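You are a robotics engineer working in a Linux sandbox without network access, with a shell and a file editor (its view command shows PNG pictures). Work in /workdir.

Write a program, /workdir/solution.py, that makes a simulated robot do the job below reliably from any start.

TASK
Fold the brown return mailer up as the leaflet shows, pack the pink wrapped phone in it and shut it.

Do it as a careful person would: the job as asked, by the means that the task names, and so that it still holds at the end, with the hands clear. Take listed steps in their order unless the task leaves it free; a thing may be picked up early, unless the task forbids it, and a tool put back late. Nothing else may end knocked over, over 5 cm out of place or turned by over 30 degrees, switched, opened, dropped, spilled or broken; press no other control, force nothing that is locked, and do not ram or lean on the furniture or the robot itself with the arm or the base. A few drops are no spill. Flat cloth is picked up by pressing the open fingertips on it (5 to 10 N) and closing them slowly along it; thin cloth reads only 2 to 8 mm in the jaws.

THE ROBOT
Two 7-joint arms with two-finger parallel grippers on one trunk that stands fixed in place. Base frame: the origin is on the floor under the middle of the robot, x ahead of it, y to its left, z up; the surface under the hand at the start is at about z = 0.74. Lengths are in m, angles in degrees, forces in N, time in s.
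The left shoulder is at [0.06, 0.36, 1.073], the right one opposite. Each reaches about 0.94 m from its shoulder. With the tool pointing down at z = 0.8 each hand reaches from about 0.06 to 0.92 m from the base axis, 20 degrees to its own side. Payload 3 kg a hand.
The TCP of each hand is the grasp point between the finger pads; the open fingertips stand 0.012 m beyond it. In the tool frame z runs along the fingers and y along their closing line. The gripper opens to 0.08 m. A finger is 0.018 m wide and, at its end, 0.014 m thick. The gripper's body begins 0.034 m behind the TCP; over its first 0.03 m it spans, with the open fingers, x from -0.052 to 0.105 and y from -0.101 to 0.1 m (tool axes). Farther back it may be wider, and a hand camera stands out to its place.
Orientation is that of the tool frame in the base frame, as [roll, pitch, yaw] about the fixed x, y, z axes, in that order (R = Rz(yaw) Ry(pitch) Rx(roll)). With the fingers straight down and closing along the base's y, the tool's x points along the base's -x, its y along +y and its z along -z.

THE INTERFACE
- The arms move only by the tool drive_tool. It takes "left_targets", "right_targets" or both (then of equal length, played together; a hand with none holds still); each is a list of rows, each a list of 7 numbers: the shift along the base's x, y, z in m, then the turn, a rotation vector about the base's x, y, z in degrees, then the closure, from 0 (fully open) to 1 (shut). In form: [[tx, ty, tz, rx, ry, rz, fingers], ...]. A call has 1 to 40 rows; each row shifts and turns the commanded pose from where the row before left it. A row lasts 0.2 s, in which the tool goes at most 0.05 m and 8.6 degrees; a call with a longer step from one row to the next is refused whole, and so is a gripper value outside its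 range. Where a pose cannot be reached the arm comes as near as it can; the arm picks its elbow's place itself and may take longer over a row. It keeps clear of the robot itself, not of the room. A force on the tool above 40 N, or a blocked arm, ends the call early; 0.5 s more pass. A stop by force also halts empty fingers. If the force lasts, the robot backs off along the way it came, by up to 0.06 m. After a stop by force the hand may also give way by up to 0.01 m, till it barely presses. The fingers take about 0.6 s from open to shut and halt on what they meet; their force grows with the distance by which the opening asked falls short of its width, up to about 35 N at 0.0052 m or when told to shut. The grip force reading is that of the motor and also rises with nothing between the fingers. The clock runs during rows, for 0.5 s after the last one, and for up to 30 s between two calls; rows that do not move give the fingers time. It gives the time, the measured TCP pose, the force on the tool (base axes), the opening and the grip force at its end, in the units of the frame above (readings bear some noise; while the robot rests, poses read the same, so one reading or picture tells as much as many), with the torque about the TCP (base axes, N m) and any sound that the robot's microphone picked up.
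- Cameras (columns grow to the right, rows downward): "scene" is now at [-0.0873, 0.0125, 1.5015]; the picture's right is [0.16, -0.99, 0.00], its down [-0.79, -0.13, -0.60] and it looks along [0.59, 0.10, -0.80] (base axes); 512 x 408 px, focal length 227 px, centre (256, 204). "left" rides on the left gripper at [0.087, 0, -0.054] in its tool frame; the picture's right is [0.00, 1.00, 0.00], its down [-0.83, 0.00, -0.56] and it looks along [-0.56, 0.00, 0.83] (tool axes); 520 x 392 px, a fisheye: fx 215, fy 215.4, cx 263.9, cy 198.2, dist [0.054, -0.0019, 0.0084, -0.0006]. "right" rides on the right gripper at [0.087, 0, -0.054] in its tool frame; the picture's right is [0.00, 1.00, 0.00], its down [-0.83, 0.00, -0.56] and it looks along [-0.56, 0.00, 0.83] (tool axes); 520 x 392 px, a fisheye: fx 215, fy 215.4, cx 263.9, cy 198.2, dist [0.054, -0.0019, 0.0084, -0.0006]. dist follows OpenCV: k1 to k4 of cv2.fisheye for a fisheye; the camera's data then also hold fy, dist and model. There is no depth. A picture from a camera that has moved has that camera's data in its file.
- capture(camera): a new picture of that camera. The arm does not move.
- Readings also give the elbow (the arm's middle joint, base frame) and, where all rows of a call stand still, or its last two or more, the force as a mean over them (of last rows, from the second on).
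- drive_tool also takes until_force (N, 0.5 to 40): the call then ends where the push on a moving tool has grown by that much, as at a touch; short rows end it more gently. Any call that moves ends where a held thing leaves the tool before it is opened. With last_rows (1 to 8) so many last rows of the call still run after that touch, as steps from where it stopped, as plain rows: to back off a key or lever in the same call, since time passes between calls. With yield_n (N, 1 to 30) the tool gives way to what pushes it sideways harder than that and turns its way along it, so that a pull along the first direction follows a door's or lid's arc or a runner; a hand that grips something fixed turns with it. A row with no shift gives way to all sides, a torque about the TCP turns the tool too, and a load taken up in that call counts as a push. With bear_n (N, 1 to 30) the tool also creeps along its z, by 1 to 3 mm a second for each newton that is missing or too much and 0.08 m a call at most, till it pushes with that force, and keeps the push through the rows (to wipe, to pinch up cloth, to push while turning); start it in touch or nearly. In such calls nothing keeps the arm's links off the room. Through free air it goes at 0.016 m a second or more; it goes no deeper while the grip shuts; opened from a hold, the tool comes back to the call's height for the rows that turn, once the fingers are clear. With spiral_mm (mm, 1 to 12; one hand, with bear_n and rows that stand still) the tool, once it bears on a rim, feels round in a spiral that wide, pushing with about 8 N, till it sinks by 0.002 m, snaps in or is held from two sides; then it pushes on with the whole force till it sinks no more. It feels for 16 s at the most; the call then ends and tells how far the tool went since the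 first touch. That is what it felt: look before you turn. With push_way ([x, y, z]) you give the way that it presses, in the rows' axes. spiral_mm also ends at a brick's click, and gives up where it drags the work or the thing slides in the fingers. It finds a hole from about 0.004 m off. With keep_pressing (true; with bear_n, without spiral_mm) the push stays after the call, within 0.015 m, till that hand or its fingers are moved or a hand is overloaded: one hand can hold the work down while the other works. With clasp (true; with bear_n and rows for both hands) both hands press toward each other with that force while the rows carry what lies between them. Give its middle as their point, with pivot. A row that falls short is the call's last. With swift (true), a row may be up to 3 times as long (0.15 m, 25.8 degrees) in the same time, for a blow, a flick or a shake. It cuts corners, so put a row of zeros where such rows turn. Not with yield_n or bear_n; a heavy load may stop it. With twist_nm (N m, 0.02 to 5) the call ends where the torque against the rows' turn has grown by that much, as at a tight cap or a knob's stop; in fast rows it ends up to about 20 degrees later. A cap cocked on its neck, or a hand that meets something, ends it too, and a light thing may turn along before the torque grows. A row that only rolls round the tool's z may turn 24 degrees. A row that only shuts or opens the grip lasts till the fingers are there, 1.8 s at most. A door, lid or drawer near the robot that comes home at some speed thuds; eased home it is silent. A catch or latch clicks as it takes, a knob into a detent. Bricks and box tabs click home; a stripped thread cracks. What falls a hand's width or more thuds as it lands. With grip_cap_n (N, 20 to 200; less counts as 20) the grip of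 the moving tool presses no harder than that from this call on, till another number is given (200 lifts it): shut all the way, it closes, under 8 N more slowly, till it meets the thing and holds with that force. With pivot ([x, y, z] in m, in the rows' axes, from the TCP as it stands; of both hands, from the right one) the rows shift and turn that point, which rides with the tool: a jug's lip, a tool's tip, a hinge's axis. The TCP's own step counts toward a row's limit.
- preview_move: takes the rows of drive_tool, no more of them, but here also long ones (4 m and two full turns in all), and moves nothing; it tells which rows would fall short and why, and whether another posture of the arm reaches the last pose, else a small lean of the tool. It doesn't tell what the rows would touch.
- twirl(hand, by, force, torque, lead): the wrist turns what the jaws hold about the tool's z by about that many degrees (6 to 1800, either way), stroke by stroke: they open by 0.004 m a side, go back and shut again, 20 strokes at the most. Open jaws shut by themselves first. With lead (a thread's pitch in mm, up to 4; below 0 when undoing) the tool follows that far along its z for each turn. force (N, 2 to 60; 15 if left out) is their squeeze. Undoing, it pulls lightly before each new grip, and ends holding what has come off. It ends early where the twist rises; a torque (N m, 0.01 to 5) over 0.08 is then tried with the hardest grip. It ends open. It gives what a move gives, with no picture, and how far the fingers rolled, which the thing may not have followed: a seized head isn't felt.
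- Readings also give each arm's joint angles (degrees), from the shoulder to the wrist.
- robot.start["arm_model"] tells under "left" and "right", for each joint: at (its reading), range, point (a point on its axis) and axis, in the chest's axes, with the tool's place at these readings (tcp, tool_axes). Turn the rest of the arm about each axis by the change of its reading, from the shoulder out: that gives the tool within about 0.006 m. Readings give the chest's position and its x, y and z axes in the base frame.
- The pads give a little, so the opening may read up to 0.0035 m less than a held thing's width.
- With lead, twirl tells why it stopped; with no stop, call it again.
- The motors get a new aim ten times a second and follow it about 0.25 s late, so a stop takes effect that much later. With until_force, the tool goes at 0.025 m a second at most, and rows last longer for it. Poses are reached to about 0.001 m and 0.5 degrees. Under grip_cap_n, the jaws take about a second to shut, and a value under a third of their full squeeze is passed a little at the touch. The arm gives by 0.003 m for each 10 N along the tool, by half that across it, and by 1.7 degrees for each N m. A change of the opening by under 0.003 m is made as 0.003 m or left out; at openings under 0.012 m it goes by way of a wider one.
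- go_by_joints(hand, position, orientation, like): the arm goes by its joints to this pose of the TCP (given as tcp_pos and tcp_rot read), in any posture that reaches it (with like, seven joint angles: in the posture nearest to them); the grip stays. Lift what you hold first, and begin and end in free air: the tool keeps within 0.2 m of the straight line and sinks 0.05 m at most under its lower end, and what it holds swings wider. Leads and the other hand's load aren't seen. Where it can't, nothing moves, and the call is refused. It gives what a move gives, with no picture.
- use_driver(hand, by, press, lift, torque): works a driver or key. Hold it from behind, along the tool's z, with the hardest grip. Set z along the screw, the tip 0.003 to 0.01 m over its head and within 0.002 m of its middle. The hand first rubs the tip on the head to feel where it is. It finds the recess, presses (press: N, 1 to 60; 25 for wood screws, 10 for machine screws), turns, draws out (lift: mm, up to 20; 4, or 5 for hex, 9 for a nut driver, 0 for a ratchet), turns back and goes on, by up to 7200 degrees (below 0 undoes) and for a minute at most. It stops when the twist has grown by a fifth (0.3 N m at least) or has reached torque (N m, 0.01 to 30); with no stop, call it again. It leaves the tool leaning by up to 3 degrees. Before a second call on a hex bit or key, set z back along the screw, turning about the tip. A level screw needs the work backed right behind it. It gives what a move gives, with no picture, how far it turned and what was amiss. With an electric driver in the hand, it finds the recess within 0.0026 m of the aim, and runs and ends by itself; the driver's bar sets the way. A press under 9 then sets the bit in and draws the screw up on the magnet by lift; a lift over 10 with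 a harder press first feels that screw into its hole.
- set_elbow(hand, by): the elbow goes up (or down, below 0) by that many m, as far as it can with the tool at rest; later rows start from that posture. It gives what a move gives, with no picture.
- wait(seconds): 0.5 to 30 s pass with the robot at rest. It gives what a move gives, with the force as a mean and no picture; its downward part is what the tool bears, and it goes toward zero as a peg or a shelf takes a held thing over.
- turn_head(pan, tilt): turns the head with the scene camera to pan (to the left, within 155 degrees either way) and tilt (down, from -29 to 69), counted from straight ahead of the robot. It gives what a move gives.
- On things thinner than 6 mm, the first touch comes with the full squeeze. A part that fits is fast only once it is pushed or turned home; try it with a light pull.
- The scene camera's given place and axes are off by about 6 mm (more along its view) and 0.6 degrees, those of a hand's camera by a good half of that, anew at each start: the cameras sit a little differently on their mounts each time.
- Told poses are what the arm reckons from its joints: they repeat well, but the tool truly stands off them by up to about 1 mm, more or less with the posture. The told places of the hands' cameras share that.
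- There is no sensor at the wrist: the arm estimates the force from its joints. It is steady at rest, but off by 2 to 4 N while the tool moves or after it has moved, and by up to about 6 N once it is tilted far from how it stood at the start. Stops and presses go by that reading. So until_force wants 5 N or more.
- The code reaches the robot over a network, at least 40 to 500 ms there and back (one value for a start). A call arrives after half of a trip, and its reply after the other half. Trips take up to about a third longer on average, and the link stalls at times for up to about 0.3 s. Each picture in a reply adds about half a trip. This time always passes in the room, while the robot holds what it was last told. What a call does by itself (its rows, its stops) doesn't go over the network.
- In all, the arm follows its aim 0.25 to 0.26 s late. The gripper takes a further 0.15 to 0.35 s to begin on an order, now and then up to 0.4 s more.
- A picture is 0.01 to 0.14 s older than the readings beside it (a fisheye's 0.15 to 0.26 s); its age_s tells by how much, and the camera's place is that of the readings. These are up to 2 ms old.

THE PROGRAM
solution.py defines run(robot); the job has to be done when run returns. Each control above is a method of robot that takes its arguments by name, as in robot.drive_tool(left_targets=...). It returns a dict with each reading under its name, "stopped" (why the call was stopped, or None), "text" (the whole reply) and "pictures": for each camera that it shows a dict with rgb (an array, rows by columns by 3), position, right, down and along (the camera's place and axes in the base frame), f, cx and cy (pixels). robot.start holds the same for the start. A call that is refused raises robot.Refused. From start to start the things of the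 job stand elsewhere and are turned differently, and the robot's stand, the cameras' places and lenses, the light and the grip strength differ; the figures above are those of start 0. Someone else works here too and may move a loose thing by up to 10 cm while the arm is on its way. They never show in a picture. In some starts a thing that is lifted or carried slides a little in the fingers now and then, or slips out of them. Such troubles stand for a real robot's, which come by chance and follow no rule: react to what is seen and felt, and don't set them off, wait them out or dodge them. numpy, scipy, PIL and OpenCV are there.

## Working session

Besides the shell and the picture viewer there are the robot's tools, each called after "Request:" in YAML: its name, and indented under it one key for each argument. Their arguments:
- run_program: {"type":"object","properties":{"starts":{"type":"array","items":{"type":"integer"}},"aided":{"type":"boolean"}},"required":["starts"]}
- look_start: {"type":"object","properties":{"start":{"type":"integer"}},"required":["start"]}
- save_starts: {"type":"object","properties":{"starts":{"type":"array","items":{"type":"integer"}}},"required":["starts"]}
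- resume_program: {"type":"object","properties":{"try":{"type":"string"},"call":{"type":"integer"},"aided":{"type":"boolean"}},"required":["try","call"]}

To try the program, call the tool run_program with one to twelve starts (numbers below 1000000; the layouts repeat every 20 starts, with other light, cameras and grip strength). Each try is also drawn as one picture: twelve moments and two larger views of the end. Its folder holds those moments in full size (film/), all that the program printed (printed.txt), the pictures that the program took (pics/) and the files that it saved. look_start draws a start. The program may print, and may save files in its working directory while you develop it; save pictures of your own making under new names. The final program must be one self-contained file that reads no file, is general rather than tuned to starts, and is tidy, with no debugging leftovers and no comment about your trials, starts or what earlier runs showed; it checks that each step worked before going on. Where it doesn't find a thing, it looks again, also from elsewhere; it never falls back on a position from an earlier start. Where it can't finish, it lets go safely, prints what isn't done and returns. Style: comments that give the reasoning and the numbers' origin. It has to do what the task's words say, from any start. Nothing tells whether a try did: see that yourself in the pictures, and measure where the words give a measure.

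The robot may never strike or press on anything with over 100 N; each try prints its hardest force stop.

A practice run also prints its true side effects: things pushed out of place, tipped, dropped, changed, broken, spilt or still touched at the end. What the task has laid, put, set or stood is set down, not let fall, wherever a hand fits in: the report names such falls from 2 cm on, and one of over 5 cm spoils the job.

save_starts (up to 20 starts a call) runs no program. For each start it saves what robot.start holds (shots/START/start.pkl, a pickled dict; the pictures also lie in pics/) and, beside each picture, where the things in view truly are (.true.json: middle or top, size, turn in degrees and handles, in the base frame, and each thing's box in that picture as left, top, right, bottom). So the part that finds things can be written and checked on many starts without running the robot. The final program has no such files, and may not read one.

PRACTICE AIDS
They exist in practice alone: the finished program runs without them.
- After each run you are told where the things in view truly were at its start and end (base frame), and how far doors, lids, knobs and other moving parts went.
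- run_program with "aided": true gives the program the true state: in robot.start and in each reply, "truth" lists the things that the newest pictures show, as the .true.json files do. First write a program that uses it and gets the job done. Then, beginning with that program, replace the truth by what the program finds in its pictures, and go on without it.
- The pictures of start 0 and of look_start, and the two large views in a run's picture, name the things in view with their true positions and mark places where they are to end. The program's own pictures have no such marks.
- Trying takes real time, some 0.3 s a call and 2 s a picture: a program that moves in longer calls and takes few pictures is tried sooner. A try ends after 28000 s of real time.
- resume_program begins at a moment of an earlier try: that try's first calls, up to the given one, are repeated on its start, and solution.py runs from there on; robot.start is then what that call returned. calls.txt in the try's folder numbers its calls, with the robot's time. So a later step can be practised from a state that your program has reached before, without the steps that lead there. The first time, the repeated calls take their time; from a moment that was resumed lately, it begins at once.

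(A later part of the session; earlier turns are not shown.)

```bash
cd /workdir; ls -tr dev | tr '\n' ' '; echo; ls runs | tr '\n' ' '; echo; cat dev/e2.py | head -60; cat runs/003_start19/printed.txt | cut -c1-250 | head -40
```

```text
lib0.py e1.py cam.py e2.py e4.py e3.py e5.py lib1.py e6.py e7.py e8.py e9.py e10.py e11.py e12.py geo3.py dry.py e13.py e14.py e15.py e16.py e17.py e18.py e19.py e20.py e21.py e22.py e23.py fk.py e25.py e24.py e26.py e27.py e28.py e29.py e30.py e32.py e31.py e33.py e34.py e35.py e36.py e37.py e38.py e39.py e40.py e41.py e42.py e43.py e44.py e45.py e46.py e47.py lib2.py e48.py e49.py e50.py e51.py e52.py e53.py e54.py e55.py prim.py e56.py e57.py t1.py t2.py t5.py kin.py t6.py sim2.py off.py t7.py hook.py sim3.py job.py sim.py c1.py 
002_start6 003_start19 004_start19 005_start8 006_start8 007_start8 008_start5 009_start5 010_start5 011_start5 012_start5 013_start5 014_start5 015_start5 016_start5 017_start5 018_start5 019_start5 020_start5 021_start5 022_start5 023_start5 024_start5 025_start5 026_start5 027_start13 027_start16 028_start16 029_start16 030_start16 031_start16 032_start13 033_start17 034_start17 035_start17 036_start17 037_start17 038_start17 039_start17 040_start17 041_start13 042_start13 043_start17 044_start17 045_start17 046_start17 047_start17 048_start17 049_start17 050_start17 051_start17 052_start17 053_start17 054_start17 055_start17 056_start17 057_start17 058_start17 059_start17 060_start17 061_start17 062_start17 063_start17 064_start17 065_start17 066_start17 067_start17 068_start17 069_start17 070_start17 071_start17 072_start17 073_start17 074_start17 075_start17 076_start17 077_start17 078_start17 079_start17 080_start17 081_start17 082_start17 083_start17 084_start2 085_start15 085_start16 085_start19 085_start2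 086_start15 086_start2 087_start17 088_start17 089_start17 090_start17 091_start17 092_start17 093_start17 094_start17 095_start17 096_start17 097_start17 098_start17 099_start0 099_start1 099_start2 099_start3 100_start0 100_start1 100_start2 100_start4 101_start0 101_start1 101_start2 102_start10 102_start15 102_start18 102_start2 103_start14 103_start18 103_start19 103_start2 
def st(r,h): return f"t={r['t']} p={r[h+'_tcp_pos']} rot={r[h+'_tcp_rot']} F={r[h+'_ft_force']} w={r[h+'_gripper_width']} g={r[h+'_grasp_force']} stop={r['stopped']}"
def run(robot):
    b=Bot(robot)
    b.go('right',[0.42,-0.1,0.95],toolR([0,0,-1],[0,-1,0]),g=1.0)
    a=np.radians(56)
    R=toolR([0,-np.sin(a),-np.cos(a)],[0,np.cos(a),-np.sin(a)])
    def cam(c):
        b.go('left',np.array(c)-R@np.array([0.087,0,-0.054]),R); print(st(b.last,'left'))
        robot.capture(camera='left')
    cam([0.42,0.14,0.95])
    cam([0.42,0.06,0.945])
    b.go('right',[0.42,-0.1,0.95],g=0.0); b.go('right',[0.42,-0.1,0.95],g=0.0); print(st(b.last,'right'))
    robot.capture(camera='left')
    cam([0.42,0.16,0.95])
    b.go('right',[0.42,-0.1,0.95],toolR([0,0,-1],[-1,0,0]),g=1.0); print(st(b.last,'right'))
    robot.capture(camera='left')
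    b.go('right',[0.42,-0.2,0.95],toolR([0,0,-1],[-1,0,0]),g=1.0); print(st(b.last,'right'))
    robot.capture(camera='left')
    b.go('right',[0.42,-0.2,0.95],toolR([0,0,-1],[0,-1,0]),g=1.0); print(st(b.last,'right'))
    robot.capture(camera='left')
    b.go('left',[0.42,0.35,1.0],toolR([0,0,-1],[-1,0,0]))
    b.go('right',[0.27,-0.15,0.77],toolR([0,0,-1],[-1,0,0]),g=1.0); print(st(b.last,'right'))
    for k in range(14):
        b.last=robot.drive_tool(right_targets=[[0,0,-0.002 if k<8 else -0.001,0,0,0,1],[0,0,0,0,0,0,1],[0,0,0,0,0,0,1]]); print('table',st(b.last,'right'))
    for k in range(3):
        b.last=robot.drive_tool(right_targets=[[0,0,0,0,0,0,1]]*3); print('zero',st(b.last,'right'))
    b.go('right',[0.27,-0.15,0.80])
    b.go('right',[0.358,0.084,0.77]); print(st(b.last,'right'))
    for k in range(12):
        b.last=robot.drive_tool(right_targets=[[0,0,-0.002 if k<6 else -0.001,0,0,0,1],[0,0,0,0,0,0,1],[0,0,0,0,0,0,1]]); print('card',st(b.last,'right'))
    for k in range(4):
        b.last=robot.drive_tool(right_targets=[[0,0.002,0,0,0,0,1]]*10); print('drag',st(b.last,'right'))
    print(b.last['text'])
t=6.8 p=[0.4199, 0.046, 0.9929] rot=[179.7, 56.0, 89.5] F=[-0.9, -1.3, -0.3] w=0.0799 g=0.0 stop=None
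t=8.7 p=[0.4199, -0.0333, 0.9857] rot=[-179.6, 56.0, 90.4] F=[-1.7, -0.2, -1.6] w=0.0799 g=0.1 stop=None
t=12.0 p=[0.4203, -0.1004, 0.9501] rot=[-179.7, 0.1, -90.0] F=[1.7, 2.5, 0.4] w=0.0796 g=0.1 stop=None
t=14.2 p=[0.4192, 0.0668, 0.9913] rot=[179.8, 55.9, 89.9] F=[-1.7, -3.0, 0.1] w=0.0799 g=0.0 stop=None
t=18.1 p=[0.4204, -0.1007, 0.9501] rot=[179.8, -0.1, 179.9] F=[0.5, 1.1, 0.3] w=0.0 g=24.1 stop=None
t=20.2 p=[0.4199, -0.1993, 0.95] rot=[179.6, -0.1, -179.8] F=[-0.5, 1.3, 1.7] w=0.0 g=24.0 stop=None
t=24.2 p=[0.4196, -0.2005, 0.9503] rot=[-179.8, 0.0, -89.9] F=[1.4, 2.3, -0.2] w=0.0 g=23.8 stop=None
t=31.6 p=[0.2693, -0.1502, 0.77] rot=[179.9, 0.3, -179.9] F=[1.4, 1.6, -0.8] w=0.0 g=24.5 stop=None
table t=33.2 p=[0.2694, -0.15, 0.7682] rot=[180.0, 0.2, -179.9] F=[1.0, 2.3, 1.2] w=0.0 g=24.2 stop=None
table t=34.7 p=[0.2695, -0.1499, 0.7662] rot=[180.0, 0.2, -179.9] F=[-0.2, 2.2, 0.5] w=0.0 g=24.4 stop=None
table t=36.2 p=[0.2695, -0.15, 0.7639] rot=[180.0, 0.2, -179.9] F=[1.8, 1.7, 1.5] w=0.0 g=24.2 stop=None
table t=37.7 p=[0.2696, -0.1499, 0.762] rot=[180.0, 0.2, -179.9] F=[0.7, 0.3, 0.8] w=0.0 g=24.9 stop=None
table t=39.2 p=[0.2695, -0.1499, 0.7602] rot=[180.0, 0.2, -179.9] F=[0.9, -1.1, 0.1] w=0.0 g=24.2 stop=None
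table t=40.8 p=[0.2698, -0.15, 0.758] rot=[180.0, 0.2, -179.9] F=[0.8, 2.2, 0.9] w=0.0 g=24.4 stop=None
table t=42.3 p=[0.2697, -0.15, 0.7558] rot=[180.0, 0.2, -179.9] F=[1.5, 2.0, 1.2] w=0.0 g=23.6 stop=None
table t=43.8 p=[0.2699, -0.15, 0.7541] rot=[180.0, 0.2, -179.9] F=[0.7, 0.3, 0.3] w=0.0 g=24.9 stop=None
table t=45.3 p=[0.2699, -0.1501, 0.7529] rot=[180.0, 0.2, -179.9] F=[-0.4, 2.2, 1.1] w=0.0 g=24.2 stop=None
table t=46.8 p=[0.2698, -0.1502, 0.7524] rot=[180.0, 0.2, -179.9] F=[0.3, 1.1, 3.2] w=0.0 g=24.1 stop=None
table t=48.3 p=[0.2698, -0.1502, 0.7524] rot=[180.0, 0.2, -179.9] F=[0.5, 1.1, 4.6] w=0.0 g=23.9 stop=None
table t=49.9 p=[0.2698, -0.1502, 0.7524] rot=[180.0, 0.2, -179.9] F=[0.2, 0.7, 8.1] w=0.0 g=24.0 stop=None
table t=51.4 p=[0.2698, -0.1502, 0.7524] rot=[180.0, 0.2, -179.9] F=[-0.2, 0.1, 11.3] w=0.0 g=24.3 stop=None
table t=52.9 p=[0.2698, -0.1502, 0.7524] rot=[-180.0, 0.1, -179.9] F=[-0.8, 0.0, 14.5] w=0.0 g=24.5 stop=None
zero t=54.4 p=[0.2698, -0.1502, 0.7524] rot=[-180.0, 0.1, -179.9] F=[-0.6, -0.1, 14.6] w=0.0 g=24.0 stop=None
zero t=55.9 p=[0.2698, -0.1502, 0.7524] rot=[-180.0, 0.1, -179.9] F=[-0.5, -0.1, 14.6] w=0.0 g=24.2 stop=None
zero t=57.4 p=[0.2698, -0.1502, 0.7524] rot=[-180.0, 0.1, -179.9] F=[-0.7, -0.1, 14.7] w=0.0 g=23.9 stop=None
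t=60.9 p=[0.3582, 0.0837, 0.7715] rot=[-179.7, 0.1, -180.0] F=[-0.6, -0.1, -0.4] w=0.0 g=23.4 stop=None
card t=62.4 p=[0.3582, 0.084, 0.7693] rot=[180.0, 0.3, -179.9] F=[-0.7, 0.7, 0.8] w=0.0 g=24.1 stop=None
card t=63.9 p=[0.3583, 0.0838, 0.7673] rot=[180.0, 0.3, -179.9] F=[0.5, 1.8, 1.2] w=0.0 g=24.1 stop=None
card t=65.4 p=[0.3583, 0.0836, 0.765] rot=[180.0, 0.3, -179.9] F=[0.2, 1.9, 0.2] w=0.0 g=23.9 stop=None
card t=66.9 p=[0.3584, 0.0837, 0.7633] rot=[180.0, 0.2, -179.9] F=[0.5, 1.8, 1.0] w=0.0 g=23.8 stop=None
card t=68.4 p=[0.3583, 0.0836, 0.7606] rot=[180.0, 0.3, -179.9] F=[0.1, 0.3, 0.5] w=0.0 g=24.8 stop=None
card t=69.9 p=[0.3582, 0.0837, 0.7586] rot=[180.0, 0.3, -179.9] F=[0.9, 1.7, -0.1] w=0.0 g=24.1 stop=None
card t=71.5 p=[0.3583, 0.0836, 0.7577] rot=[180.0, 0.3, -179.9] F=[0.6, 0.7, -0.7] w=0.0 g=23.9 stop=None
card t=73.0 p=[0.3583, 0.0836, 0.7567] rot=[180.0, 0.3, -179.9] F=[0.6, 1.2, 0.9] w=0.0 g=24.3 stop=None
card t=74.5 p=[0.3582, 0.0836, 0.7557] rot=[180.0, 0.3, -179.9] F=[0.5, 1.1, 0.8] w=0.0 g=24.3 stop=None
card t=76.0 p=[0.3583, 0.0837, 0.7553] rot=[180.0, 0.2, -179.9] F=[0.6, 0.8, 2.1] w=0.0 g=24.4 stop=None
card t=77.5 p=[0.3583, 0.0837, 0.7553] rot=[180.0, 0.2, -179.9] F=[0.5, 0.5, 3.3] w=0.0 g=24.3 stop=None
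card t=79.0 p=[0.3583, 0.0837, 0.7553] rot=[180.0, 0.2, -179.9] F=[-0.3, -0.3, 5.9] w=0.0 g=23.8 stop=None
drag t=81.9 p=[0.3584, 0.1032, 0.7554] rot=[180.0, 0.2, -180.0] F=[0.2, -1.1, 6.7] w=0.0 g=24.3 stop=None
drag t=84.8 p=[0.3581, 0.1231, 0.7552] rot=[-179.9, 0.2, -179.9] F=[0.9, -1.8, 5.7] w=0.0 g=24.1 stop=None
```

```bash
cd /workdir; cat dev/e53.py | head -70; cat runs/077_start17/printed.txt | cut -c1-250 | head -40
```

```text
def run(robot):
    b=Bot(robot); b.cap('scene'); b.setbox(); b.g[L]=1; lam=angs(b)['lid']
    s=-1
    b.go(right=[(np.array([200,-80,200]),)])
    drag(b,L,[420,35],-90); b.setbox()
    b.go(left=[(None,None,G(36))],still=2)
    c=b.cur(L); b.go(left=[(c[0]-c[1][:,2]*45,None,None,15),(c[0]+[-150,-10,110],)])
    b.go(right=[(np.array([40,20,250]),toppinch(s,60)[1]),onlid(lam,toppinch(s,60,50))]); jt(b)
    b.go(right=[(*onlid(lam,toppinch(s,60,0)),12),onlid(lam,toppinch(s,0,0))],still=2); b.cap('scene'); b.rep('top')
    b.go(right=[onlid(a,toppinch(s,0,-0.5)) for a in np.linspace(lam,0,8)[1:]]); b.rep('upright')
    wing(b,s); wingoff(b,s); b.cap('scene'); b.rep()
dragged l:-63,-52,38 F-0,0,-1 w3 r:124,-17,200 F1,0,-1 w62 Linn=87 Lout=89 Ltop=91 Rout=89 Rtop=87 bwall=89 fwall=88 lid=-32 | 1,-0,2 0 0
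   q [ 69. -44. -86. 173. -37.  21. -67.] [ 12.  53.  36.  70.  -4.  87. -45.]
top l:-214,-62,148 F1,-0,-0 w36 r:-53,112,140 F0,0,-0 w3  | -0,-1,2 0 0
upright l:-214,-62,148 F1,-0,-0 w36 r:-54,52,157 F1,1,2 w3 bwall=91 lid=-4 tuck=3 | -1,-4,2 0 0
behind l:-118,100,113 F2,-1,0 w50 r:-53,52,157 F1,1,3 w3 Rinn=91 | -0,-5,2 0 0
   q [ 105.  -87. -114.  140.  -26.   22.  -88.] [ 13.  27.  35. 116. -19.  40. -31.]
w20 l:-120,85,114 F2,-1,2 w50 r:-53,51,158 F2,-1,3 w3 Lwing=12 | -0,-5,2 0 0
w60 l:-113,68,114 F2,-0,4 w50 r:-53,51,158 F2,-2,3 w3 Lwing=55 | -0,-6,2 0 0
w90 l:-99,52,113 F1,-2,2 w50 r:-53,52,157 F2,-1,2 w3 Lwing=89 | -0,-7,2 0 0
w140 l:-78,59,113 F1,-3,1 w50 r:-52,52,157 F3,1,2 w3 Lwing=141 lid=-6 tuck=4 | -0,-7,2 0 0
in l:-65,48,114 F2,-4,2 w16 r:-53,52,157 F3,1,2 w3 Lwing=164 | -0,-7,2 0 0
squeezed l:-65,50,114 F1,-4,4 w6 r:-53,52,158 F1,1,2 w3 Lwing=172 lid=-2 tuck=1 | 0,0,2 1 0
waited l:-65,51,114 F3,-3,3 w6 r:-53,52,158 F2,1,4 w3  | 1,2,2 1 0
off l:-164,46,142 F2,-4,2 w40 r:-53,52,158 F2,1,3 w3 Lwing=103 | 0,1,2 0 0
 l:-164,46,142 F2,-4,2 w40 r:-53,52,158 F2,1,3 w3  | 0,1,2 0 0
```

```bash
cd /workdir; tail -n +41 runs/003_start19/printed.txt | cut -c1-200 | head; cat dev/e3.py | head -40; cat runs/004_start19/printed.txt | cut -c1-200 | head -40;  cat runs/005_start8/printed.txt | cut -c1-200 | head -40
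```

```text
drag t=87.8 p=[0.3582, 0.144, 0.7554] rot=[-179.9, 0.2, -179.9] F=[0.1, -1.9, 7.0] w=0.0 g=23.8 stop=None
drag t=90.7 p=[0.3584, 0.1638, 0.7553] rot=[-179.9, 0.2, -179.9] F=[0.7, -0.3, 5.8] w=0.0 g=24.1 stop=None
t: 90.7
left_tcp_pos: [0.421, 0.3501, 1.0012]
left_tcp_rot: [179.9, 0.0, 179.8]
left_ft_force: [-0.6, -1.5, -0.4]
left_wrist_torque: [0.16, -0.05, 0.0]
left_gripper_width: 0.0799
left_grasp_force: 0.1
left_joint angles: [-8.9, -28.2, 10.8, 157.6, 6.5, 50.4, -3.7]
def run(robot):
    b=Bot(robot); b.setbox()
    RR=toolR([0,0,-1],[1,0,0]); RL=toolR([0,0,-1],[-1,0,0])
    b.go(left=[([-215,28,120],RL,1)],right=[([50,0,120],RR,1)])
    b.cap('left'); b.setbox()
    b.go(left=dn(-200,28,12.6),right=dn(50,0,10),still=2)
    b.rep('down')
    for x in (-198,-196.3):
        b.go(left=[([x,28,12.6],)],v=1,still=2); b.rep('push',[L])
    r=196.3-9-93.3
    for a in (2,4,6,10,15,20,30):
        b.go(left=[([-93.3-9-r*cosd(a),28,12.6+r*sind(a)],)],v=2,still=2)
        if a in (15,): b.cap('left')
        b.rep(f'lift {a}')
    p=b.cur(L)[0]
    for k in range(4):
        b.go(left=[(p+[-5*(k+1),0,0],)],v=5,still=2); b.rep('release',[L])
    b.cap('left')
a t=3.9 l:[-215.7   27.9  119.6] F[1.2 1.1 0.2] w0 r:[ 49.4  -0.6 119.9] F[-1.8  1.2  0.7] w0 {} [0.  0.  0.7] 0.0 0
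   !! ['left hand out of reach, approached as far as the arm can: row 5 (row 5: joint 4 at its end (1 is at the shoulder); short by 0.013 m and 0.0 degrees)']
down t=7.2 l:[-206.7   28.2   71.1] F[ 1.  -0.   0.3] w0 r:[50.1 -0.6 45.2] F[-1.2  1.6  0.9] w0 {} [0.  0.  0.7] 0.0 0
push t=8.7 l:[-204.6   28.2   71.2] F[0.2 0.1 0.3] w0 r:[50.2 -0.4 45. ] F[-1.   1.6  0.9] w0 {} [0.  0.  0.7] 0.0 0
push t=10.2 l:[-204.5   28.1   71.2] F[0.  0.2 0.3] w0 r:[50.2 -0.5 45. ] F[-0.8  1.7  0.7] w0 {} [0.  0.  0.7] 0.0 0
push t=11.7 l:[-203.3   28.7   71. ] F[-0.6  0.4  1. ] w0 r:[50.2 -0.5 45. ] F[-1.1  1.6  0.8] w0 {} [0.  0.  0.7] 0.0 0
push t=13.2 l:[-202.5   28.1   71. ] F[-0.7  0.1  1. ] w0 r:[50.2 -0.5 45. ] F[-1.   1.7  0.7] w0 {} [0.  0.  0.7] 0.0 0
push t=14.7 l:[-201.1   28.3   71.2] F[-0.3 -0.3  1. ] w0 r:[50.2 -0.4 45. ] F[-1.1  1.6  0.9] w0 {} [0.  0.  0.7] 0.0 0
lift 2 t=16.4 l:[-201.1   28.4   73.8] F[-0.2  0.4 -1.3] w0 r:[50.  -0.5 45. ] F[-0.7  1.5  0.8] w0 {} [0.  0.  0.7] 0.0 0
lift 4 t=18.8 l:[-200.3   28.1   76.9] F[-0.   0.4 -0.6] w0 r:[50.1 -0.4 45. ] F[-1.4  1.6  0.2] w0 {} [0.  0.  0.7] 0.0 0
lift 6 t=21.1 l:[-200.6   27.8   80.5] F[ 0.3 -0.4 -1.1] w0 r:[50.  -0.5 45. ] F[-0.7  0.4 -0.6] w0 {} [0.  0.  0.7] 0.0 0
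lift 10 t=23.6 l:[-199.6   28.1   86.7] F[-0.2 -0.1 -1. ] w0 r:[50.1 -0.4 45. ] F[-0.6  0.2 -0.5] w0 {} [0.  0.  0.7] 0.0 0
lift 15 t=26.2 l:[-197.7   28.7   94.7] F[ 0.3 -0.5 -1.4] w0 r:[50.  -0.5 45. ] F[-0.6  0.1 -0.8] w0 {} [0.  0.  0.7] 0.0 0
lift 20 t=28.7 l:[-195.    28.2  101.9] F[-0.1 -0.8 -1.6] w0 r:[50.  -0.5 45. ] F[-1.8 -0.4  0.1] w0 {} [0.  0.  0.7] 0.0 0
lift 30 t=31.9 l:[-188.7   28.   116.2] F[ 0.9 -0.1 -1. ] w0 r:[50.1 -0.4 45. ] F[-2.2 -0.7  0.5] w0 {} [0.  0.  0.7] 0.0 0
release t=34.8 l:[-213.1   28.5  116.2] F[ 2.1 -0.3 -0.7] w0 r:[50.  -0.5 45. ] F[-0.9  1.4 -0.3] w0 {} [0.  0.  0.7] 0.0 0
a t=1.9 l:[ 0.3 44.4 99.9] F[-0.5  0.4  0.4] w80 r:[364.  -70.4 328.3] F[-0.9  0.1  0.6] w80 {} [0.  0.  0.7] 0.0 0
   !! ['stops so far: 1, the hardest at 40 N', 'stopped in row 8 (left hand): the force on the tool passed its limit at 40 N (the readings are from after the stop); the commanded pose is now the measu
STOPPED stopped in row 8 (left hand): the force on the tool passed its limit at 40 N (the readings are from after the stop); the commanded pose is now the measured one
down t=4.7 l:[ 0.6 45.3 15.5] F[-0.9  0.3 -0.3] w80 r:[364.2 -70.2 327.9] F[-0.  1.  1.] w80 {} [0.6 0.8 1.7] 0.0 0
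   !! ['stops so far: 1, the hardest at 40 N']
drag t=9.1 l:[ 0.5 44.2 15.2] F[-3.7  0.   8.7] w80 r:[270.8 166.2 328. ] F[-1.1 -0.5  0.2] w80 {} [-37.   11.    0.7] 27.0 0
   !! ['stops so far: 1, the hardest at 40 N']
up t=10.7 l:[  0.2  43.9 149.5] F[-0.9  0.7 -1.9] w80 r:[270.9 166.6 327.7] F[-1.1 -0.9  0.1] w80 {} [-37.   11.    1.7] 27.0 0
   !! ['stops so far: 1, the hardest at 40 N']
   !! ['stops so far: 2, the hardest at 40 N', 'stopped in row 11 (left hand): the force on the tool passed its limit at 40 N (the readings are from after the stop); the commanded pose is now the meas
STOPPED stopped in row 11 (left hand): the force on the tool passed its limit at 40 N (the readings are from after the stop); the commanded pose is now the measured one
down t=17.8 l:[-201.    26.9   12.8] F[-1.1  1.  -0.3] w0 r:[49.3  1.9 14.9] F[ 0.4  0.3 -0.2] w0 {} [-0.9  0.5  1.7] 0.0 0
   !! ['stops so far: 2, the hardest at 40 N']
push t=19.2 l:[-198.4   28.9   12.4] F[-2.3  0.8  2.1] w0 r:[49.4  1.8 14.9] F[ 0.5 -0.6 -0.3] w0 {} [-0.9  0.5  0.7] 0.0 0
   !! ['stops so far: 2, the hardest at 40 N']
push t=20.6 l:[-198.2   28.8   12.5] F[-4.6  0.7  2.5] w0 r:[49.3  1.8 14.9] F[ 0.7 -0.6 -0.3] w0 {} [-0.9  0.5  1.7] 0.0 0
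   !! ['stops so far: 2, the hardest at 40 N']
push t=22.1 l:[-195.8   29.4   12.4] F[-4.1  0.8  2.8] w0 r:[49.3  1.8 14.9] F[ 0.6 -0.4 -0.2] w0 {} [1.3 0.4 0.7] 0.0 0
   !! ['stops so far: 2, the hardest at 40 N']
push t=23.5 l:[-195.7   29.3   12.5] F[-6.   1.   3.1] w0 r:[49.3  1.8 14.9] F[ 0.6 -0.5 -0.2] w0 {} [1.3 0.4 0.7] 0.0 0
   !! ['stops so far: 2, the hardest at 40 N']
push t=25.0 l:[-193.8   29.4   12.4] F[-3.7  1.   2.8] w0 r:[49.3  1.8 14.9] F[ 0.5 -0.5 -0.2] w0 {} [3.6 0.4 0.7] 0.0 0
   !! ['stops so far: 2, the hardest at 40 N']
lift 2 t=26.5 l:[-193.8   29.6   15.1] F[-1.2  0.3 -0.6] w0 r:[49.3  1.9 14.9] F[ 0.5 -0.4 -0.2] w0 {} [3.6 0.4 0.7] 0.0 0
   !! ['stops so far: 2, the hardest at 40 N']
lift 4 t=28.5 l:[-193.7   29.3   17.8] F[-0.8  0.1 -1.3] w0 r:[49.4  1.9 14.9] F[ 0.7 -0.7 -0.2] w0 {} [3.6 0.4 0.7] 0.0 0
   !! ['stops so far: 2, the hardest at 40 N']
lift 6 t=30.1 l:[-193.8   29.2   21.1] F[-0.5  1.6 -0.1] w0 r:[49.4  1.9 14.9] F[ 0.7 -0.6  0. ] w0 {} [4.  1.3 0.7] 0.0 0
   !! ['stops so far: 2, the hardest at 40 N']
lift 10 t=31.9 l:[-193.2   28.8   27.7] F[-0.2  1.  -0.4] w0 r:[49.4  1.9 14.8] F[ 0.7 -0.4 -0.1] w0 {} [4.  1.3 1.7] 0.0 0
   !! ['stops so far: 2, the hardest at 40 N']
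lift 15 t=33.6 l:[-190.8   28.8   35.5] F[-1.1  1.2 -1.2] w0 r:[49.3  1.8 14.8] F[ 0.6 -0.5 -0.2] w0 {} [3.1 1.8 0.7] 0.0 0
   !! ['stops so far: 2, the hardest at 40 N']
lift 20 t=35.9 l:[-188.5   28.5   43.1] F[-0.2  0.3 -1.8] w0 r:[49.4  1.9 14.9] F[ 0.9 -0.7  0.1] w0 {} [3.1 1.8 0.7] 0.0 0
   !! ['stops so far: 2, the hardest at 40 N']
lift 30 t=38.3 l:[-181.7   29.5   57.4] F[ 0.9  1.7 -0.4] w0 r:[49.3  1.8 14.8] F[ 0.8 -1.  -0.3] w0 {} [3.1 1.8 0.7] 0.0 0
   !! ['stops so far: 2, the hardest at 40 N']
release t=40.5 l:[-207.3   29.2   57.5] F[0.1 0.8 0.3] w0 r:[49.3  1.9 14.9] F[ 0.8 -1.1 -0.1] w0 {} [3.1 1.8 0.7] 0.0 0
```

```bash
cd /workdir; grep -n -A14 "^def drag\|^def slide\|^def clasp" dev/prim.py dev/lib2.py dev/lib1.py | cut -c1-220 | head -70; for f in dev/e5.py dev/e56.py dev/e57.py; do echo "== $f"; head -30 $f | cut -c1-200; done
```

```text
dev/prim.py:298:def drag(b,h,c,yaw,dz=3):
dev/prim.py-299-    p,R=b.cur(h); d=b.B.T@(np.array([c[0],c[1],740.3])-b.o); da=(yaw-b.yaw+180)%360-180
dev/prim.py-300-    n=int(max(np.linalg.norm(d)/10,abs(da)/4))+1
dev/prim.py-301-    T=lambda f,z:(Rz(da*f)@p+d*f+Z*z,Rz(da*f)@R)
dev/prim.py-302-    b.go(**{h:[(*T(0,dz),None,3)]+[T(f,dz) for f in np.arange(1,n+1)/n]+[(*T(1,0),None,3)]}); b.setbox(c,yaw); b.rep('dragged')
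dev/prim.py-303-def tuckpose(s,u,n,w=50,x=25):
dev/prim.py-304-    R=toolR(-Z,-s*Xv)
dev/prim.py-305-    return (HL+[s*x,-n+w/2,u+12.4],R,G(w))
dev/prim.py-306-def tuck(b,s,top=125):
dev/prim.py-307-    W=L if s>0 else Rr
dev/prim.py-308-    C1=lambda a,r:tuckpose(s,100+r*cosd(a)+1.5*sind(a),r*sind(a)-1.5*cosd(a)-14)
dev/prim.py-309-    C2=lambda a,r:tuckpose(s,100+r*cosd(a)+1.5*sind(a),r*sind(a)-1.5*cosd(a))
dev/prim.py-310-    c0=C1(-18,33)
dev/prim.py-311-    b.go(**{W:[off(c0,[0,0,25]),c0]}); b.rep('behind')
dev/prim.py-312-    for grp in (((-9,32),(0,32),(10,32),(20,32)),((30,32),(40,32),(50,33),(60,35)),((70,38),(80,42),(90,45))):
== dev/e5.py
def run(robot):
    b=Bot(robot); b.setbox()
    RR=toolR([0,0,-1],[1,0,0])
    def RT(t): return toolR([sind(t),0,-cosd(t)],[0,-1,0])   # y tool = z cross x
    R=RT(3); sg=-np.sign(R[0,1]); toe=[0,sg*40,12.4]
    b.go(left=[(at([-190,28,110],R,toe),R,0)],right=[([60,0,120],RR,1)])
    b.cap('left'); b.setbox()
    p=at([-190,28,1.0],R,toe)
    b.go(left=dn(*p),right=dn(60,0,10),still=2)
    b.rep('down')
    for x in (-188,-187,-186,-185):
        b.go(left=[(at([x,28,1.0],R,toe),)],v=1,still=2); b.rep('push',[L])
    r=185-93.3
    def arc(a0,a1,n):
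        W=[]
        for a in np.linspace(a0,a1,n+1)[1:]:
            R=RT(3+a*0.5); W.append((at([-93.3-r*cosd(a),28,1+r*sind(a)],R,toe),R))
        return W
    for a0,a1 in ((0,10),(10,20),(20,30)):
        b.go(left=arc(a0,a1,5)); b.rep(f'lift {a1}')
    b.cap('left')
    p=b.cur(L)[0]
    for k in range(3):
        b.go(left=[(p+[-5*(k+1),0,0],)],v=5,still=2); b.rep('release',[L])
    b.cap('left')
== dev/e56.py
def run(robot):
    b=Bot(robot); b.cap('scene'); b.setbox(); lam=angs(b)['lid']
    h0=hook(30,5,0); q0=pulltuck(lam,gap=10)
    b.go(left=[(np.array([-160,80,280]),),off(h0,[-260,60,130])],right=[(np.array([200,-60,220]),)]); jt(b)
    b.joints(Rr,*off(q0,[60,-60,70])[:2],[30,20,20,150,-20,60,40]); b.go(right=[off(q0,[0,0,40]),(*q0,10)]); jt(b); b.cap('right'); b.rep('ready')
    for grp in ((lam,lam+4,lam+8,0),(5,10,15,20),(25,30,35,40),(45,50,55,60)):
        b.go(right=[(*pulltuck(a),8) for a in grp]); b.rep('l%d'%grp[-1])
    b.go(left=[off(h0,[-60,50,70]),off(h0,[0,30,40]),off(h0,[0,4,6]),(*h0,3)]); b.rep('hook'); jt(b)
    b.o=b.o+b.B@[0,5,0]
    b.cap('right')
    T=lambda be,r=29,th=30:tuckpush(*ontuck(th,be,r),28)
    b.go(right=[off(pulltuck(60),[0,-12,8]),T(45,32)],left=[(*hook(30,0,-1.5),2)]); b.rep('over')
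    for grp in ((55,65,75),(85,95),(102,108,112)):
        b.go(right=[T(a) for a in grp]); b.rep('t%d'%grp[-1])
    for th,y,z in ((26,-39,61),(22,-41,58),(18,-44,57),(15,-46.5,57)):
        b.go(left=[(*hook(th,0,-2),2)],right=[(*tuckpush(y,z,28),2)]); b.rep('th%d'%th)
    b.cap('right')
    b.go(right=[(*tuckpush(-60,60,28),5),tuckpush(-120,100)]); b.rep('away')
    for a,t,w in ((10,28,62),(5,20,66),(0,12,72)):
        b.go(left=[(*hook(a,0,-2.5,t,w),3)]); b.rep('l%d'%a)
    b.go(left=[(*hook(0,0,-4.5,12,72),2)]); b.rep('home'); b.cap('right')
    b.go(left=[(*hook(0,3,10,12,72),3),hook(0,3,100,12,72)]); b.rep('free'); b.last=b.r.wait(seconds=10); b.cap('scene'); b.rep('end')
== dev/e57.py
import re
def run(robot):
    b=Bot(robot); b.setbox([0,0],0.0); ready(b)
    b.go(left=[([450,400,250],)],right=[([450,-400,250],)])
    first=True
    for h,sg in ((L,1),(Rr,-1)):
      for name,az,lean in (('out',90,0),('135',135,0),('near',180,0),('near22',180,22),('150/22',150,22)):
        if h==Rr and name in('out',): continue
        res=[]
        for y in (300,200,100,0,-100,-200):
            d=np.array([cosd(az),sg*sind(az),0]); R=toolR(-Z*cosd(lean)-d*sind(lean),d)
            rows,_=b.rowsto(h,[([450,sg*y,150],R),([450,sg*y,13],)],1000,400)
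            n0=len(rows); rows+=[[-0.01,0,0,0,0,0,0]]*36
            r=robot.preview_move(**{h+'_targets':rows})
            if first: print(r['text'][:600],r.keys()); first=False
            m=re.search(r'row (\d+): ([^;]*)',r['text'])
            res.append('%d:%s'%(y,('%d %s'%(450-10*(int(m.group(1))-n0),m.group(2)[-22:])) if m else 'ok'))
        print(h,name,' | '.join(res))
```

```bash
cd /workdir; for r in 084_start2 085_start15 085_start16 085_start19 085_start2 086_start15 086_start2 087_start17; do echo "== $r"; head -14 runs/$r/printed.txt | cut -c1-200; done
```

```text
== 084_start2
left [ 17.   3.  16. 138. -22.  52. -42.] [0.2388, 0.4439, 1.3331]
right [ 22.   3.  11. 138. -22.  52. -41.] [0.239, -0.442, 1.333]
left hand would fall short: row 22, 23, 24, 25, 26, 27, 28, 29, 30, 31, 32, 33, 34, 35, 36, 37, 38 (row 22: the arm would meet the robot's body; short by 0.004 m and 0.0 degrees; no clear posture reac
left out 300:250  meet the robot's body | 200:210  meet the robot's body | 100:210  meet the robot's body | 0:210  meet the robot's body | -100:210  meet the robot's body | -200:210  meet the robot's 
left 135 300:240  meet the robot's body | 200:200  meet the robot's body | 100:200  meet the robot's body | 0:200  meet the robot's body | -100:200  meet the robot's body | -200:200  meet the robot's 
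left near 300:250  meet the robot's body | 200:160  meet the robot's body | 100:160  meet the robot's body | 0:160  meet the robot's body | -100:160  meet the robot's body | -200:160  meet the robot's
left near22 300:270 (1 is at the shoulder) | 200:260  meet the robot's body | 100:160  meet the robot's body | 0:160  meet the robot's body | -100:160  meet the robot's body | -200:180  meet the robot
left 150/22 300:270  meet the robot's body | 200:230  meet the robot's body | 100:190  meet the robot's body | 0:190  meet the robot's body | -100:190  meet the robot's body | -200:190  meet the robot
right 135 300:240  meet the robot's body | 200:200  meet the robot's body | 100:200  meet the robot's body | 0:200  meet the robot's body | -100:200  meet the robot's body | -200:200  meet the robot's
right near 300:250  meet the robot's body | 200:160  meet the robot's body | 100:160  meet the robot's body | 0:160  meet the robot's body | -100:160  meet the robot's body | -200:160  meet the robot'
right near22 300:270 (1 is at the shoulder) | 200:260  meet the robot's body | 100:160  meet the robot's body | 0:160  meet the robot's body | -100:160  meet the robot's body | -200:180  meet the robo
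right 150/22 300:270  meet the robot's body | 200:210 (1 is at the shoulder) | 100:190  meet the robot's body | 0:190  meet the robot's body | -100:190  meet the robot's body | -200:190  meet the robo
== 085_start15
['0.6,0.0,0.2', '0.4,0.0,-0.1'] q 19,-46,-27,155,-20,68,-83 | 19,-46,-27,156,-20,68,-83
['0.5,-0.3,0.2', '0.3,0.3,-0.2']
['0.8,-0.1,-0.1', '-0.1,1.0,-0.2'] q 38,-10,-27,152,0,37,-78 | 45,4,-9,136,8,37,-60
['0.6,0.2,-0.3', '0.7,0.3,0.0'] q 26,-46,-4,171,-2,50,-10 | 49,-18,2,151,-1,42,17
['0.6,-0.2,-0.8', '0.7,1.4,0.3'] q 45,-27,-38,155,-16,50,-105 | 55,-8,-20,142,3,46,-92
== 085_start16
['0.8,-0.4,-0.1', '0.3,0.6,-0.3'] q 4,-42,-14,156,-10,66,-92 | 27,-49,-34,155,-26,71,-78
['0.7,-0.5,0.1', '0.2,0.2,0.1']
['0.5,0.0,-0.2', '-0.8,-0.4,-1.0'] q 10,-8,-28,149,1,40,-108 | 61,26,-11,104,11,47,-46
['0.6,-0.5,-0.7', '0.6,-0.9,-0.2'] q -11,-48,-12,171,-6,53,-51 | 80,12,-17,115,1,48,28
['0.5,-0.3,0.1', '0.6,0.1,-0.2'] q 15,-20,-39,149,-12,52,-139 | 61,16,-10,113,10,51,-80
== 085_start19
['0.5,0.0,0.0', '0.6,0.3,-0.5'] q 15,-44,-24,155,-18,68,-85 | 17,-45,-26,155,-19,68,-84
['0.5,0.0,0.0', '0.6,0.5,-0.5']
['-0.2,-0.2,-0.2', '-0.2,0.5,0.0'] q 32,-21,-19,162,-3,36,-73 | 44,-5,-4,147,6,35,-55
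['0.9,-0.3,0.4', '0.6,0.3,0.2'] q 79,-87,-51,174,-54,86,39 | 45,-27,14,158,6,44,18
['0.7,-0.9,-0.7', '0.5,0.8,0.0'] q 80,-84,-68,159,-62,90,-65 | 55,-18,-17,153,-0,44,-86
== 085_start2
['0.6,-0.5,0.0', '-0.1,0.0,-0.4'] q 15,-44,-23,156,-17,67,-85 | 23,-47,-30,155,-23,70,-80
['0.5,-0.2,0.0', '0.0,0.4,-0.3']
['0.4,0.4,0.0', '-0.2,-1.0,0.5'] q 29,-18,-24,159,-4,37,-80 | 52,3,-10,137,7,37,-53
['-0.3,-0.4,0.4', '0.1,0.5,0.3'] q 61,-80,-48,174,-49,80,22 | 56,-16,2,148,-3,42,25
['0.7,-0.3,-0.1', '0.3,0.8,0.0'] q 75,-83,-69,155,-64,90,-73 | 63,-9,-22,143,2,44,-85
== 086_start15
blank 0.4,1.0,0.2 tab 739.9,739.5 ph -4,-1 q 21,1,-9,140,-5,28,16 | 64,13,-33,125,2,34,30 t 31.3
== 086_start2
blank 0.0,0.0,-0.1 tab 739.8,740.0 ph -1,1 q 10,-25,-1,166,-5,27,14 | 49,-2,-5,141,-16,33,57 t 32.4
== 087_start17
1 find the mailer and the phone
  spots ['460,110', '440,110', '410,50'] tab 740.5,740.1
2 slide the blank to a free spot
  look n40 t49 426,65,-17 err -0.1,0.9,0.1 s0.83 
  look n59 t76 426,65,-17 err -0.1,0.9,0.1 s0.83 
  glance -0.1,0.9,0.1 -> -0.2,1.9,-0.0
  look n73 t95 460,112,-0 err -0.9,1.0,-0.1 s0.91 
3 raise the front wall
Trying again to raise the front wall: the right hand did not get where it was sent
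  look n82 t109 460,112,-0 err -0.8,0.9,-0.2 s0.89 fwall=0/0 bwall=0/0 Rfear=11/0 Lfear=2/0
   cheat
Trying again to raise the front wall: the right hand did not get where it was sent
  look n91 t123 460,112,-0 err -0.7,0.9,-0.0 s0.90 fwall=-1/0 bwall=0/0 Rfear=1/0 Lfear=6/0
Trying again to raise the front wall: the right hand did not get where it was sent
```

```bash
cd /workdir; ls runs/003_start19/film runs/005_start8/film; python3 -c "
from PIL import Image; import glob
f=sorted(glob.glob('runs/003_start19/film/*.png')); ims=[Image.open(f[i]) for i in (-3,-2,-1)]; w,h=ims[0].size; print(w,h)
o=Image.new('RGB',(w*3,h)); [o.paste(i,(k*w,0)) for k,i in enumerate(ims)]; o.thumbnail((1500,600)); o.save('tmp/v.png')"; cat dev/e4.py | head -30 | cut -c1-200
```

```text
def run(robot):
    b=Bot(robot); b.setbox()
    RF=toolR([0,0,-1],[0,-1,0])
    b.go(left=[([0,45,100],RF,0)])
    b.cap('left'); b.setbox()
    b.go(left=dn(0,45,13),still=2); b.rep('down',[L])
    def seg(d,a,n,**kw):
        r=robot.drive_tool(left_targets=[[*(b.B@np.array(d)/n/1000),0,0,a/n,0]]*n,**kw); b.last=r
        print(r['stopped'],r['left_tcp_rot'],r['left_wrist_torque'],r['left_joint angles'],end=' '); b.rep('',[L])
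    for k in range(3): seg([10,0,0],0,5)
    for k in range(3): seg([0,0,0],-5,5)
    print('bear')
    for k in range(2): seg([0,-10,0],0,5,bear_n=8)
    for k in range(2): seg([0,0,0],-10,5,bear_n=8)
    print('fast')
    seg([30,0,0],0,5,bear_n=8)
    seg([0,0,0],25,5,bear_n=8)
    seg([-30,0,0],-25,5,bear_n=8)
    seg([0,0,0],25,5,bear_n=15)
    seg([0,0,0],-25,5,bear_n=4)ls: cannot access 'runs/003_start19/film': No such file or directory
ls: cannot access 'runs/005_start8/film': No such file or directory
Traceback (most recent call last):
  File "<string>", line 3, in <module>
    f=sorted(glob.glob('runs/003_start19/film/*.png')); ims=[Image.open(f[i]) for i in (-3,-2,-1)]; w,h=ims[0].size; print(w,h)
                                                                        ~^^^
IndexError: list index out of range
```

View /workdir/tmp/v.png

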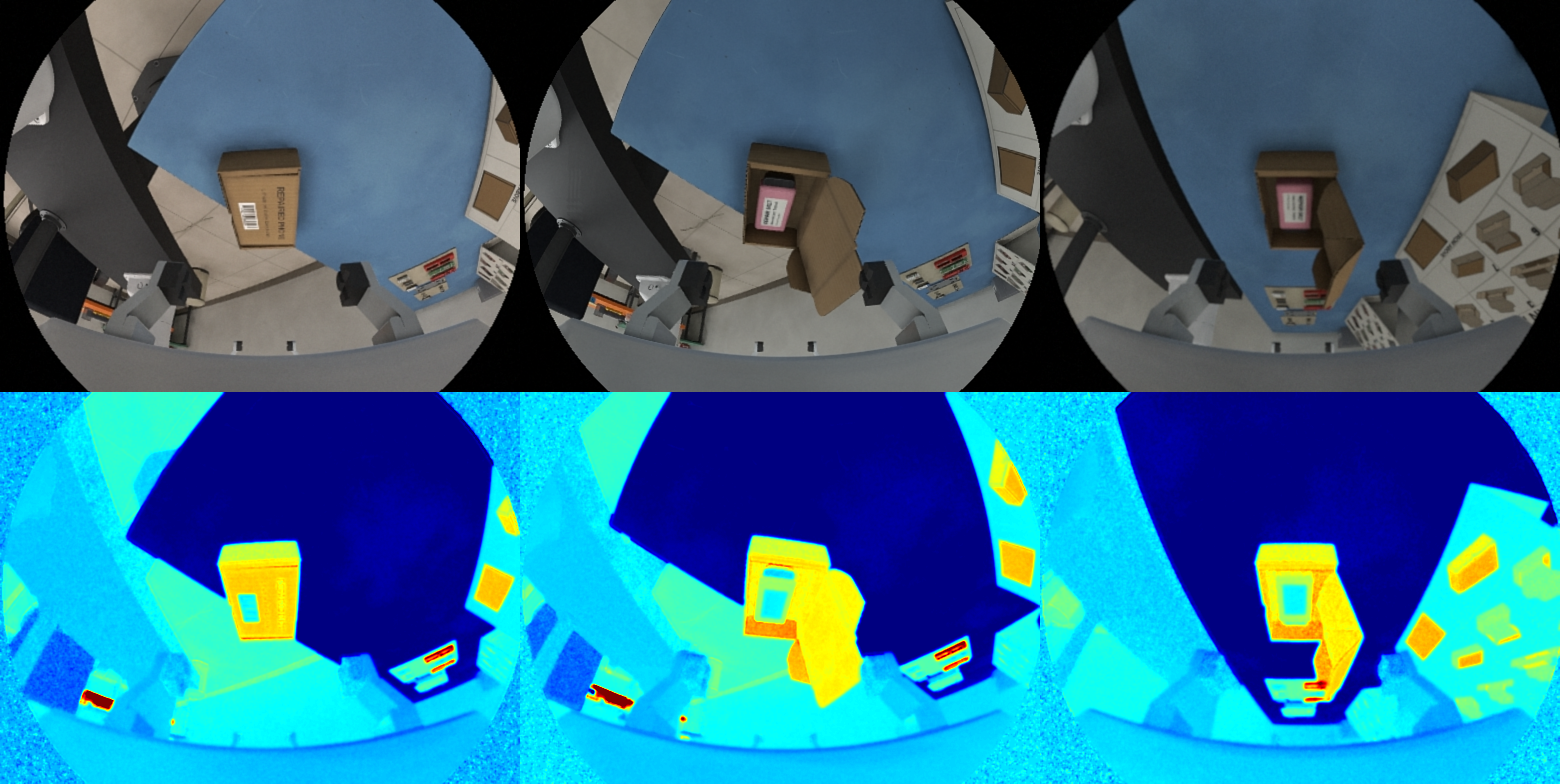

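```bash
cd /workdir; for r in 006_start8 007_start8; do echo == $r; grep -v '!!' runs/$r/printed.txt | cut -c1-230 | head -22; done
```

```text
== 006_start8
a t=1.9 l:[ 0.3 44.4 99.9] F[-0.5  0.4  0.4] w80 r:[364.  -70.4 328.3] F[-0.9  0.1  0.6] w80 {} [0.  0.  0.7] 0.0 0
down t=5.5 l:[ 0.4 45.2 15.4] F[-5.1 -1.  10.2] w80 r:[364.1 -70.3 328. ] F[-0.4  1.3  0.2] w80 {} [0.  0.  0.7] 0.0 0
STOPPED stopped in row 11 (left hand): the force on the tool passed its limit at 40 N (the readings are from after the stop); the commanded pose is now the measured one
== 007_start8
down t=5.5 l:[ 0.9 45.2 15.4] F[-3.9 -0.   7.1] w80 {} [0.6 0.8 0.7] 0.0 0
None [180.0, 0.0, -144.0] [-0.12, -0.18, 0.12] [11.7, 26.4, 6.9, 141.4, -13.9, 12.7, 67.4]  t=7.3 l:[10.4 45.1 15.4] F[-4.7 -0.7  9.3] w80 {} [4.2 0.7 0.7] 0.0 0
None [180.0, 0.0, -144.0] [-0.1, 0.1, 0.11] [12.3, 27.1, 7.0, 139.9, -13.6, 13.6, 67.8]  t=9.1 l:[20.1 45.2 15.5] F[-3.8  1.7  8.5] w80 {} [8.4 1.3 0.7] 0.0 0
stopped in row 2 (left hand): the force on the tool passed its limit at 40 N (the readings are from after the stop); the commanded pose is now the measured one [180.0, -0.1, -144.1] [-0.13, 0.11, 0.05] [12.2, 27.1, 7.1, 139.9, -13
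None [-180.0, 0.0, -149.0] [-0.44, -0.06, -0.06] [11.3, 27.1, 7.8, 139.9, -15.1, 13.7, 63.8]  t=11.9 l:[19.9 45.1 15.6] F[-2.1  1.5 -0.1] w80 {} [8.4 1.3 1.7] 0.0 0
None [180.0, 0.0, -154.0] [-0.3, -0.14, -0.01] [10.3, 27.2, 8.5, 139.8, -16.6, 13.8, 60.0]  t=13.7 l:[19.8 45.3 15.6] F[-1.5  1.8 -0.7] w80 {} [8.4 1.3 0.7] 0.0 0
None [180.0, 0.0, -159.0] [-0.18, -0.15, 0.05] [9.3, 27.3, 9.3, 139.7, -18.1, 13.9, 56.1]  t=15.5 l:[20.  44.9 15.7] F[-1.6  0.5 -0.9] w80 {} [8.4 1.3 0.7] 0.0 0
bear
None [180.0, 0.2, -159.0] [-0.04, -0.09, 0.13] [10.5, 27.0, 8.9, 140.3, -18.2, 13.4, 57.2]  t=17.4 l:[21.1 37.4 15.4] F[-0.6  3.1  8.1] w80 {} [ 8.7 -5.1  0.7] 0.0 0
None [180.0, 0.2, -159.0] [0.0, 0.05, -0.15] [11.8, 26.6, 8.7, 141.2, -18.3, 12.9, 58.4]  t=19.1 l:[21.9 27.  15.4] F[-0.2  4.1  7. ] w80 {} [  8.6 -13.7   0.7] 0.0 0
None [-180.0, 0.1, -168.8] [-0.17, -0.14, 0.26] [9.7, 26.8, 10.4, 141.1, -21.2, 13.2, 50.8]  t=20.9 l:[21.5 25.7 15.4] F[-1.7  0.7  9.3] w80 {} [  7.4 -15.3   0.7] -2.0 0
None [180.0, 0.2, -178.3] [-0.15, 0.16, 0.21] [7.7, 27.0, 11.9, 141.0, -24.0, 13.5, 43.3]  t=22.7 l:[21.3 25.6 15.4] F[-0.4  1.9  7.6] w80 {} [  4.6 -15.7   0.7] -5.0 0
fast
None [180.0, 0.1, -179.1] [-0.08, 0.03, -0.07] [9.0, 29.2, 12.9, 136.3, -23.0, 16.3, 43.4]  t=24.5 l:[50.3 25.2 15.3] F[-4.3  0.2  9.1] w80 {} [ 21.4 -13.1   0.7] -5.0 0
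None [180.0, 0.1, -154.2] [-0.16, 0.15, 0.1] [14.9, 28.6, 8.3, 136.7, -15.2, 15.4, 62.7]  t=26.2 l:[51.  24.8 15.4] F[1.4 1.9 5.8] w80 {} [ 24.3 -17.6   0.7] -1.0 0
None [-180.0, 0.2, -178.9] [-0.09, 0.03, 0.11] [8.3, 26.9, 11.4, 141.1, -23.3, 13.3, 42.3]  t=28.1 l:[21.5 25.8 15.4] F[1.5 0.4 7.9] w80 {} [  5.2 -14.9   0.7] -5.0 0
None [-180.0, 0.2, -154.7] [-0.03, 0.01, -0.28] [14.0, 26.4, 7.1, 141.4, -15.2, 12.6, 60.5]  t=29.8 l:[21.8 26.2 15.4] F[-1.1  0.8 15.6] w80 {} [  7.3 -18.9   0.7] -1.0 0
None [-180.0, 0.0, -179.1] [-0.07, -0.06, 0.02] [8.6, 26.8, 11.2, 141.2, -22.3, 13.4, 41.4]  t=31.6 l:[20.7 25.  15.4] F[-0.   1.4  3.2] w80 {} [  3.  -23.2   0.7] -4.0 0
```

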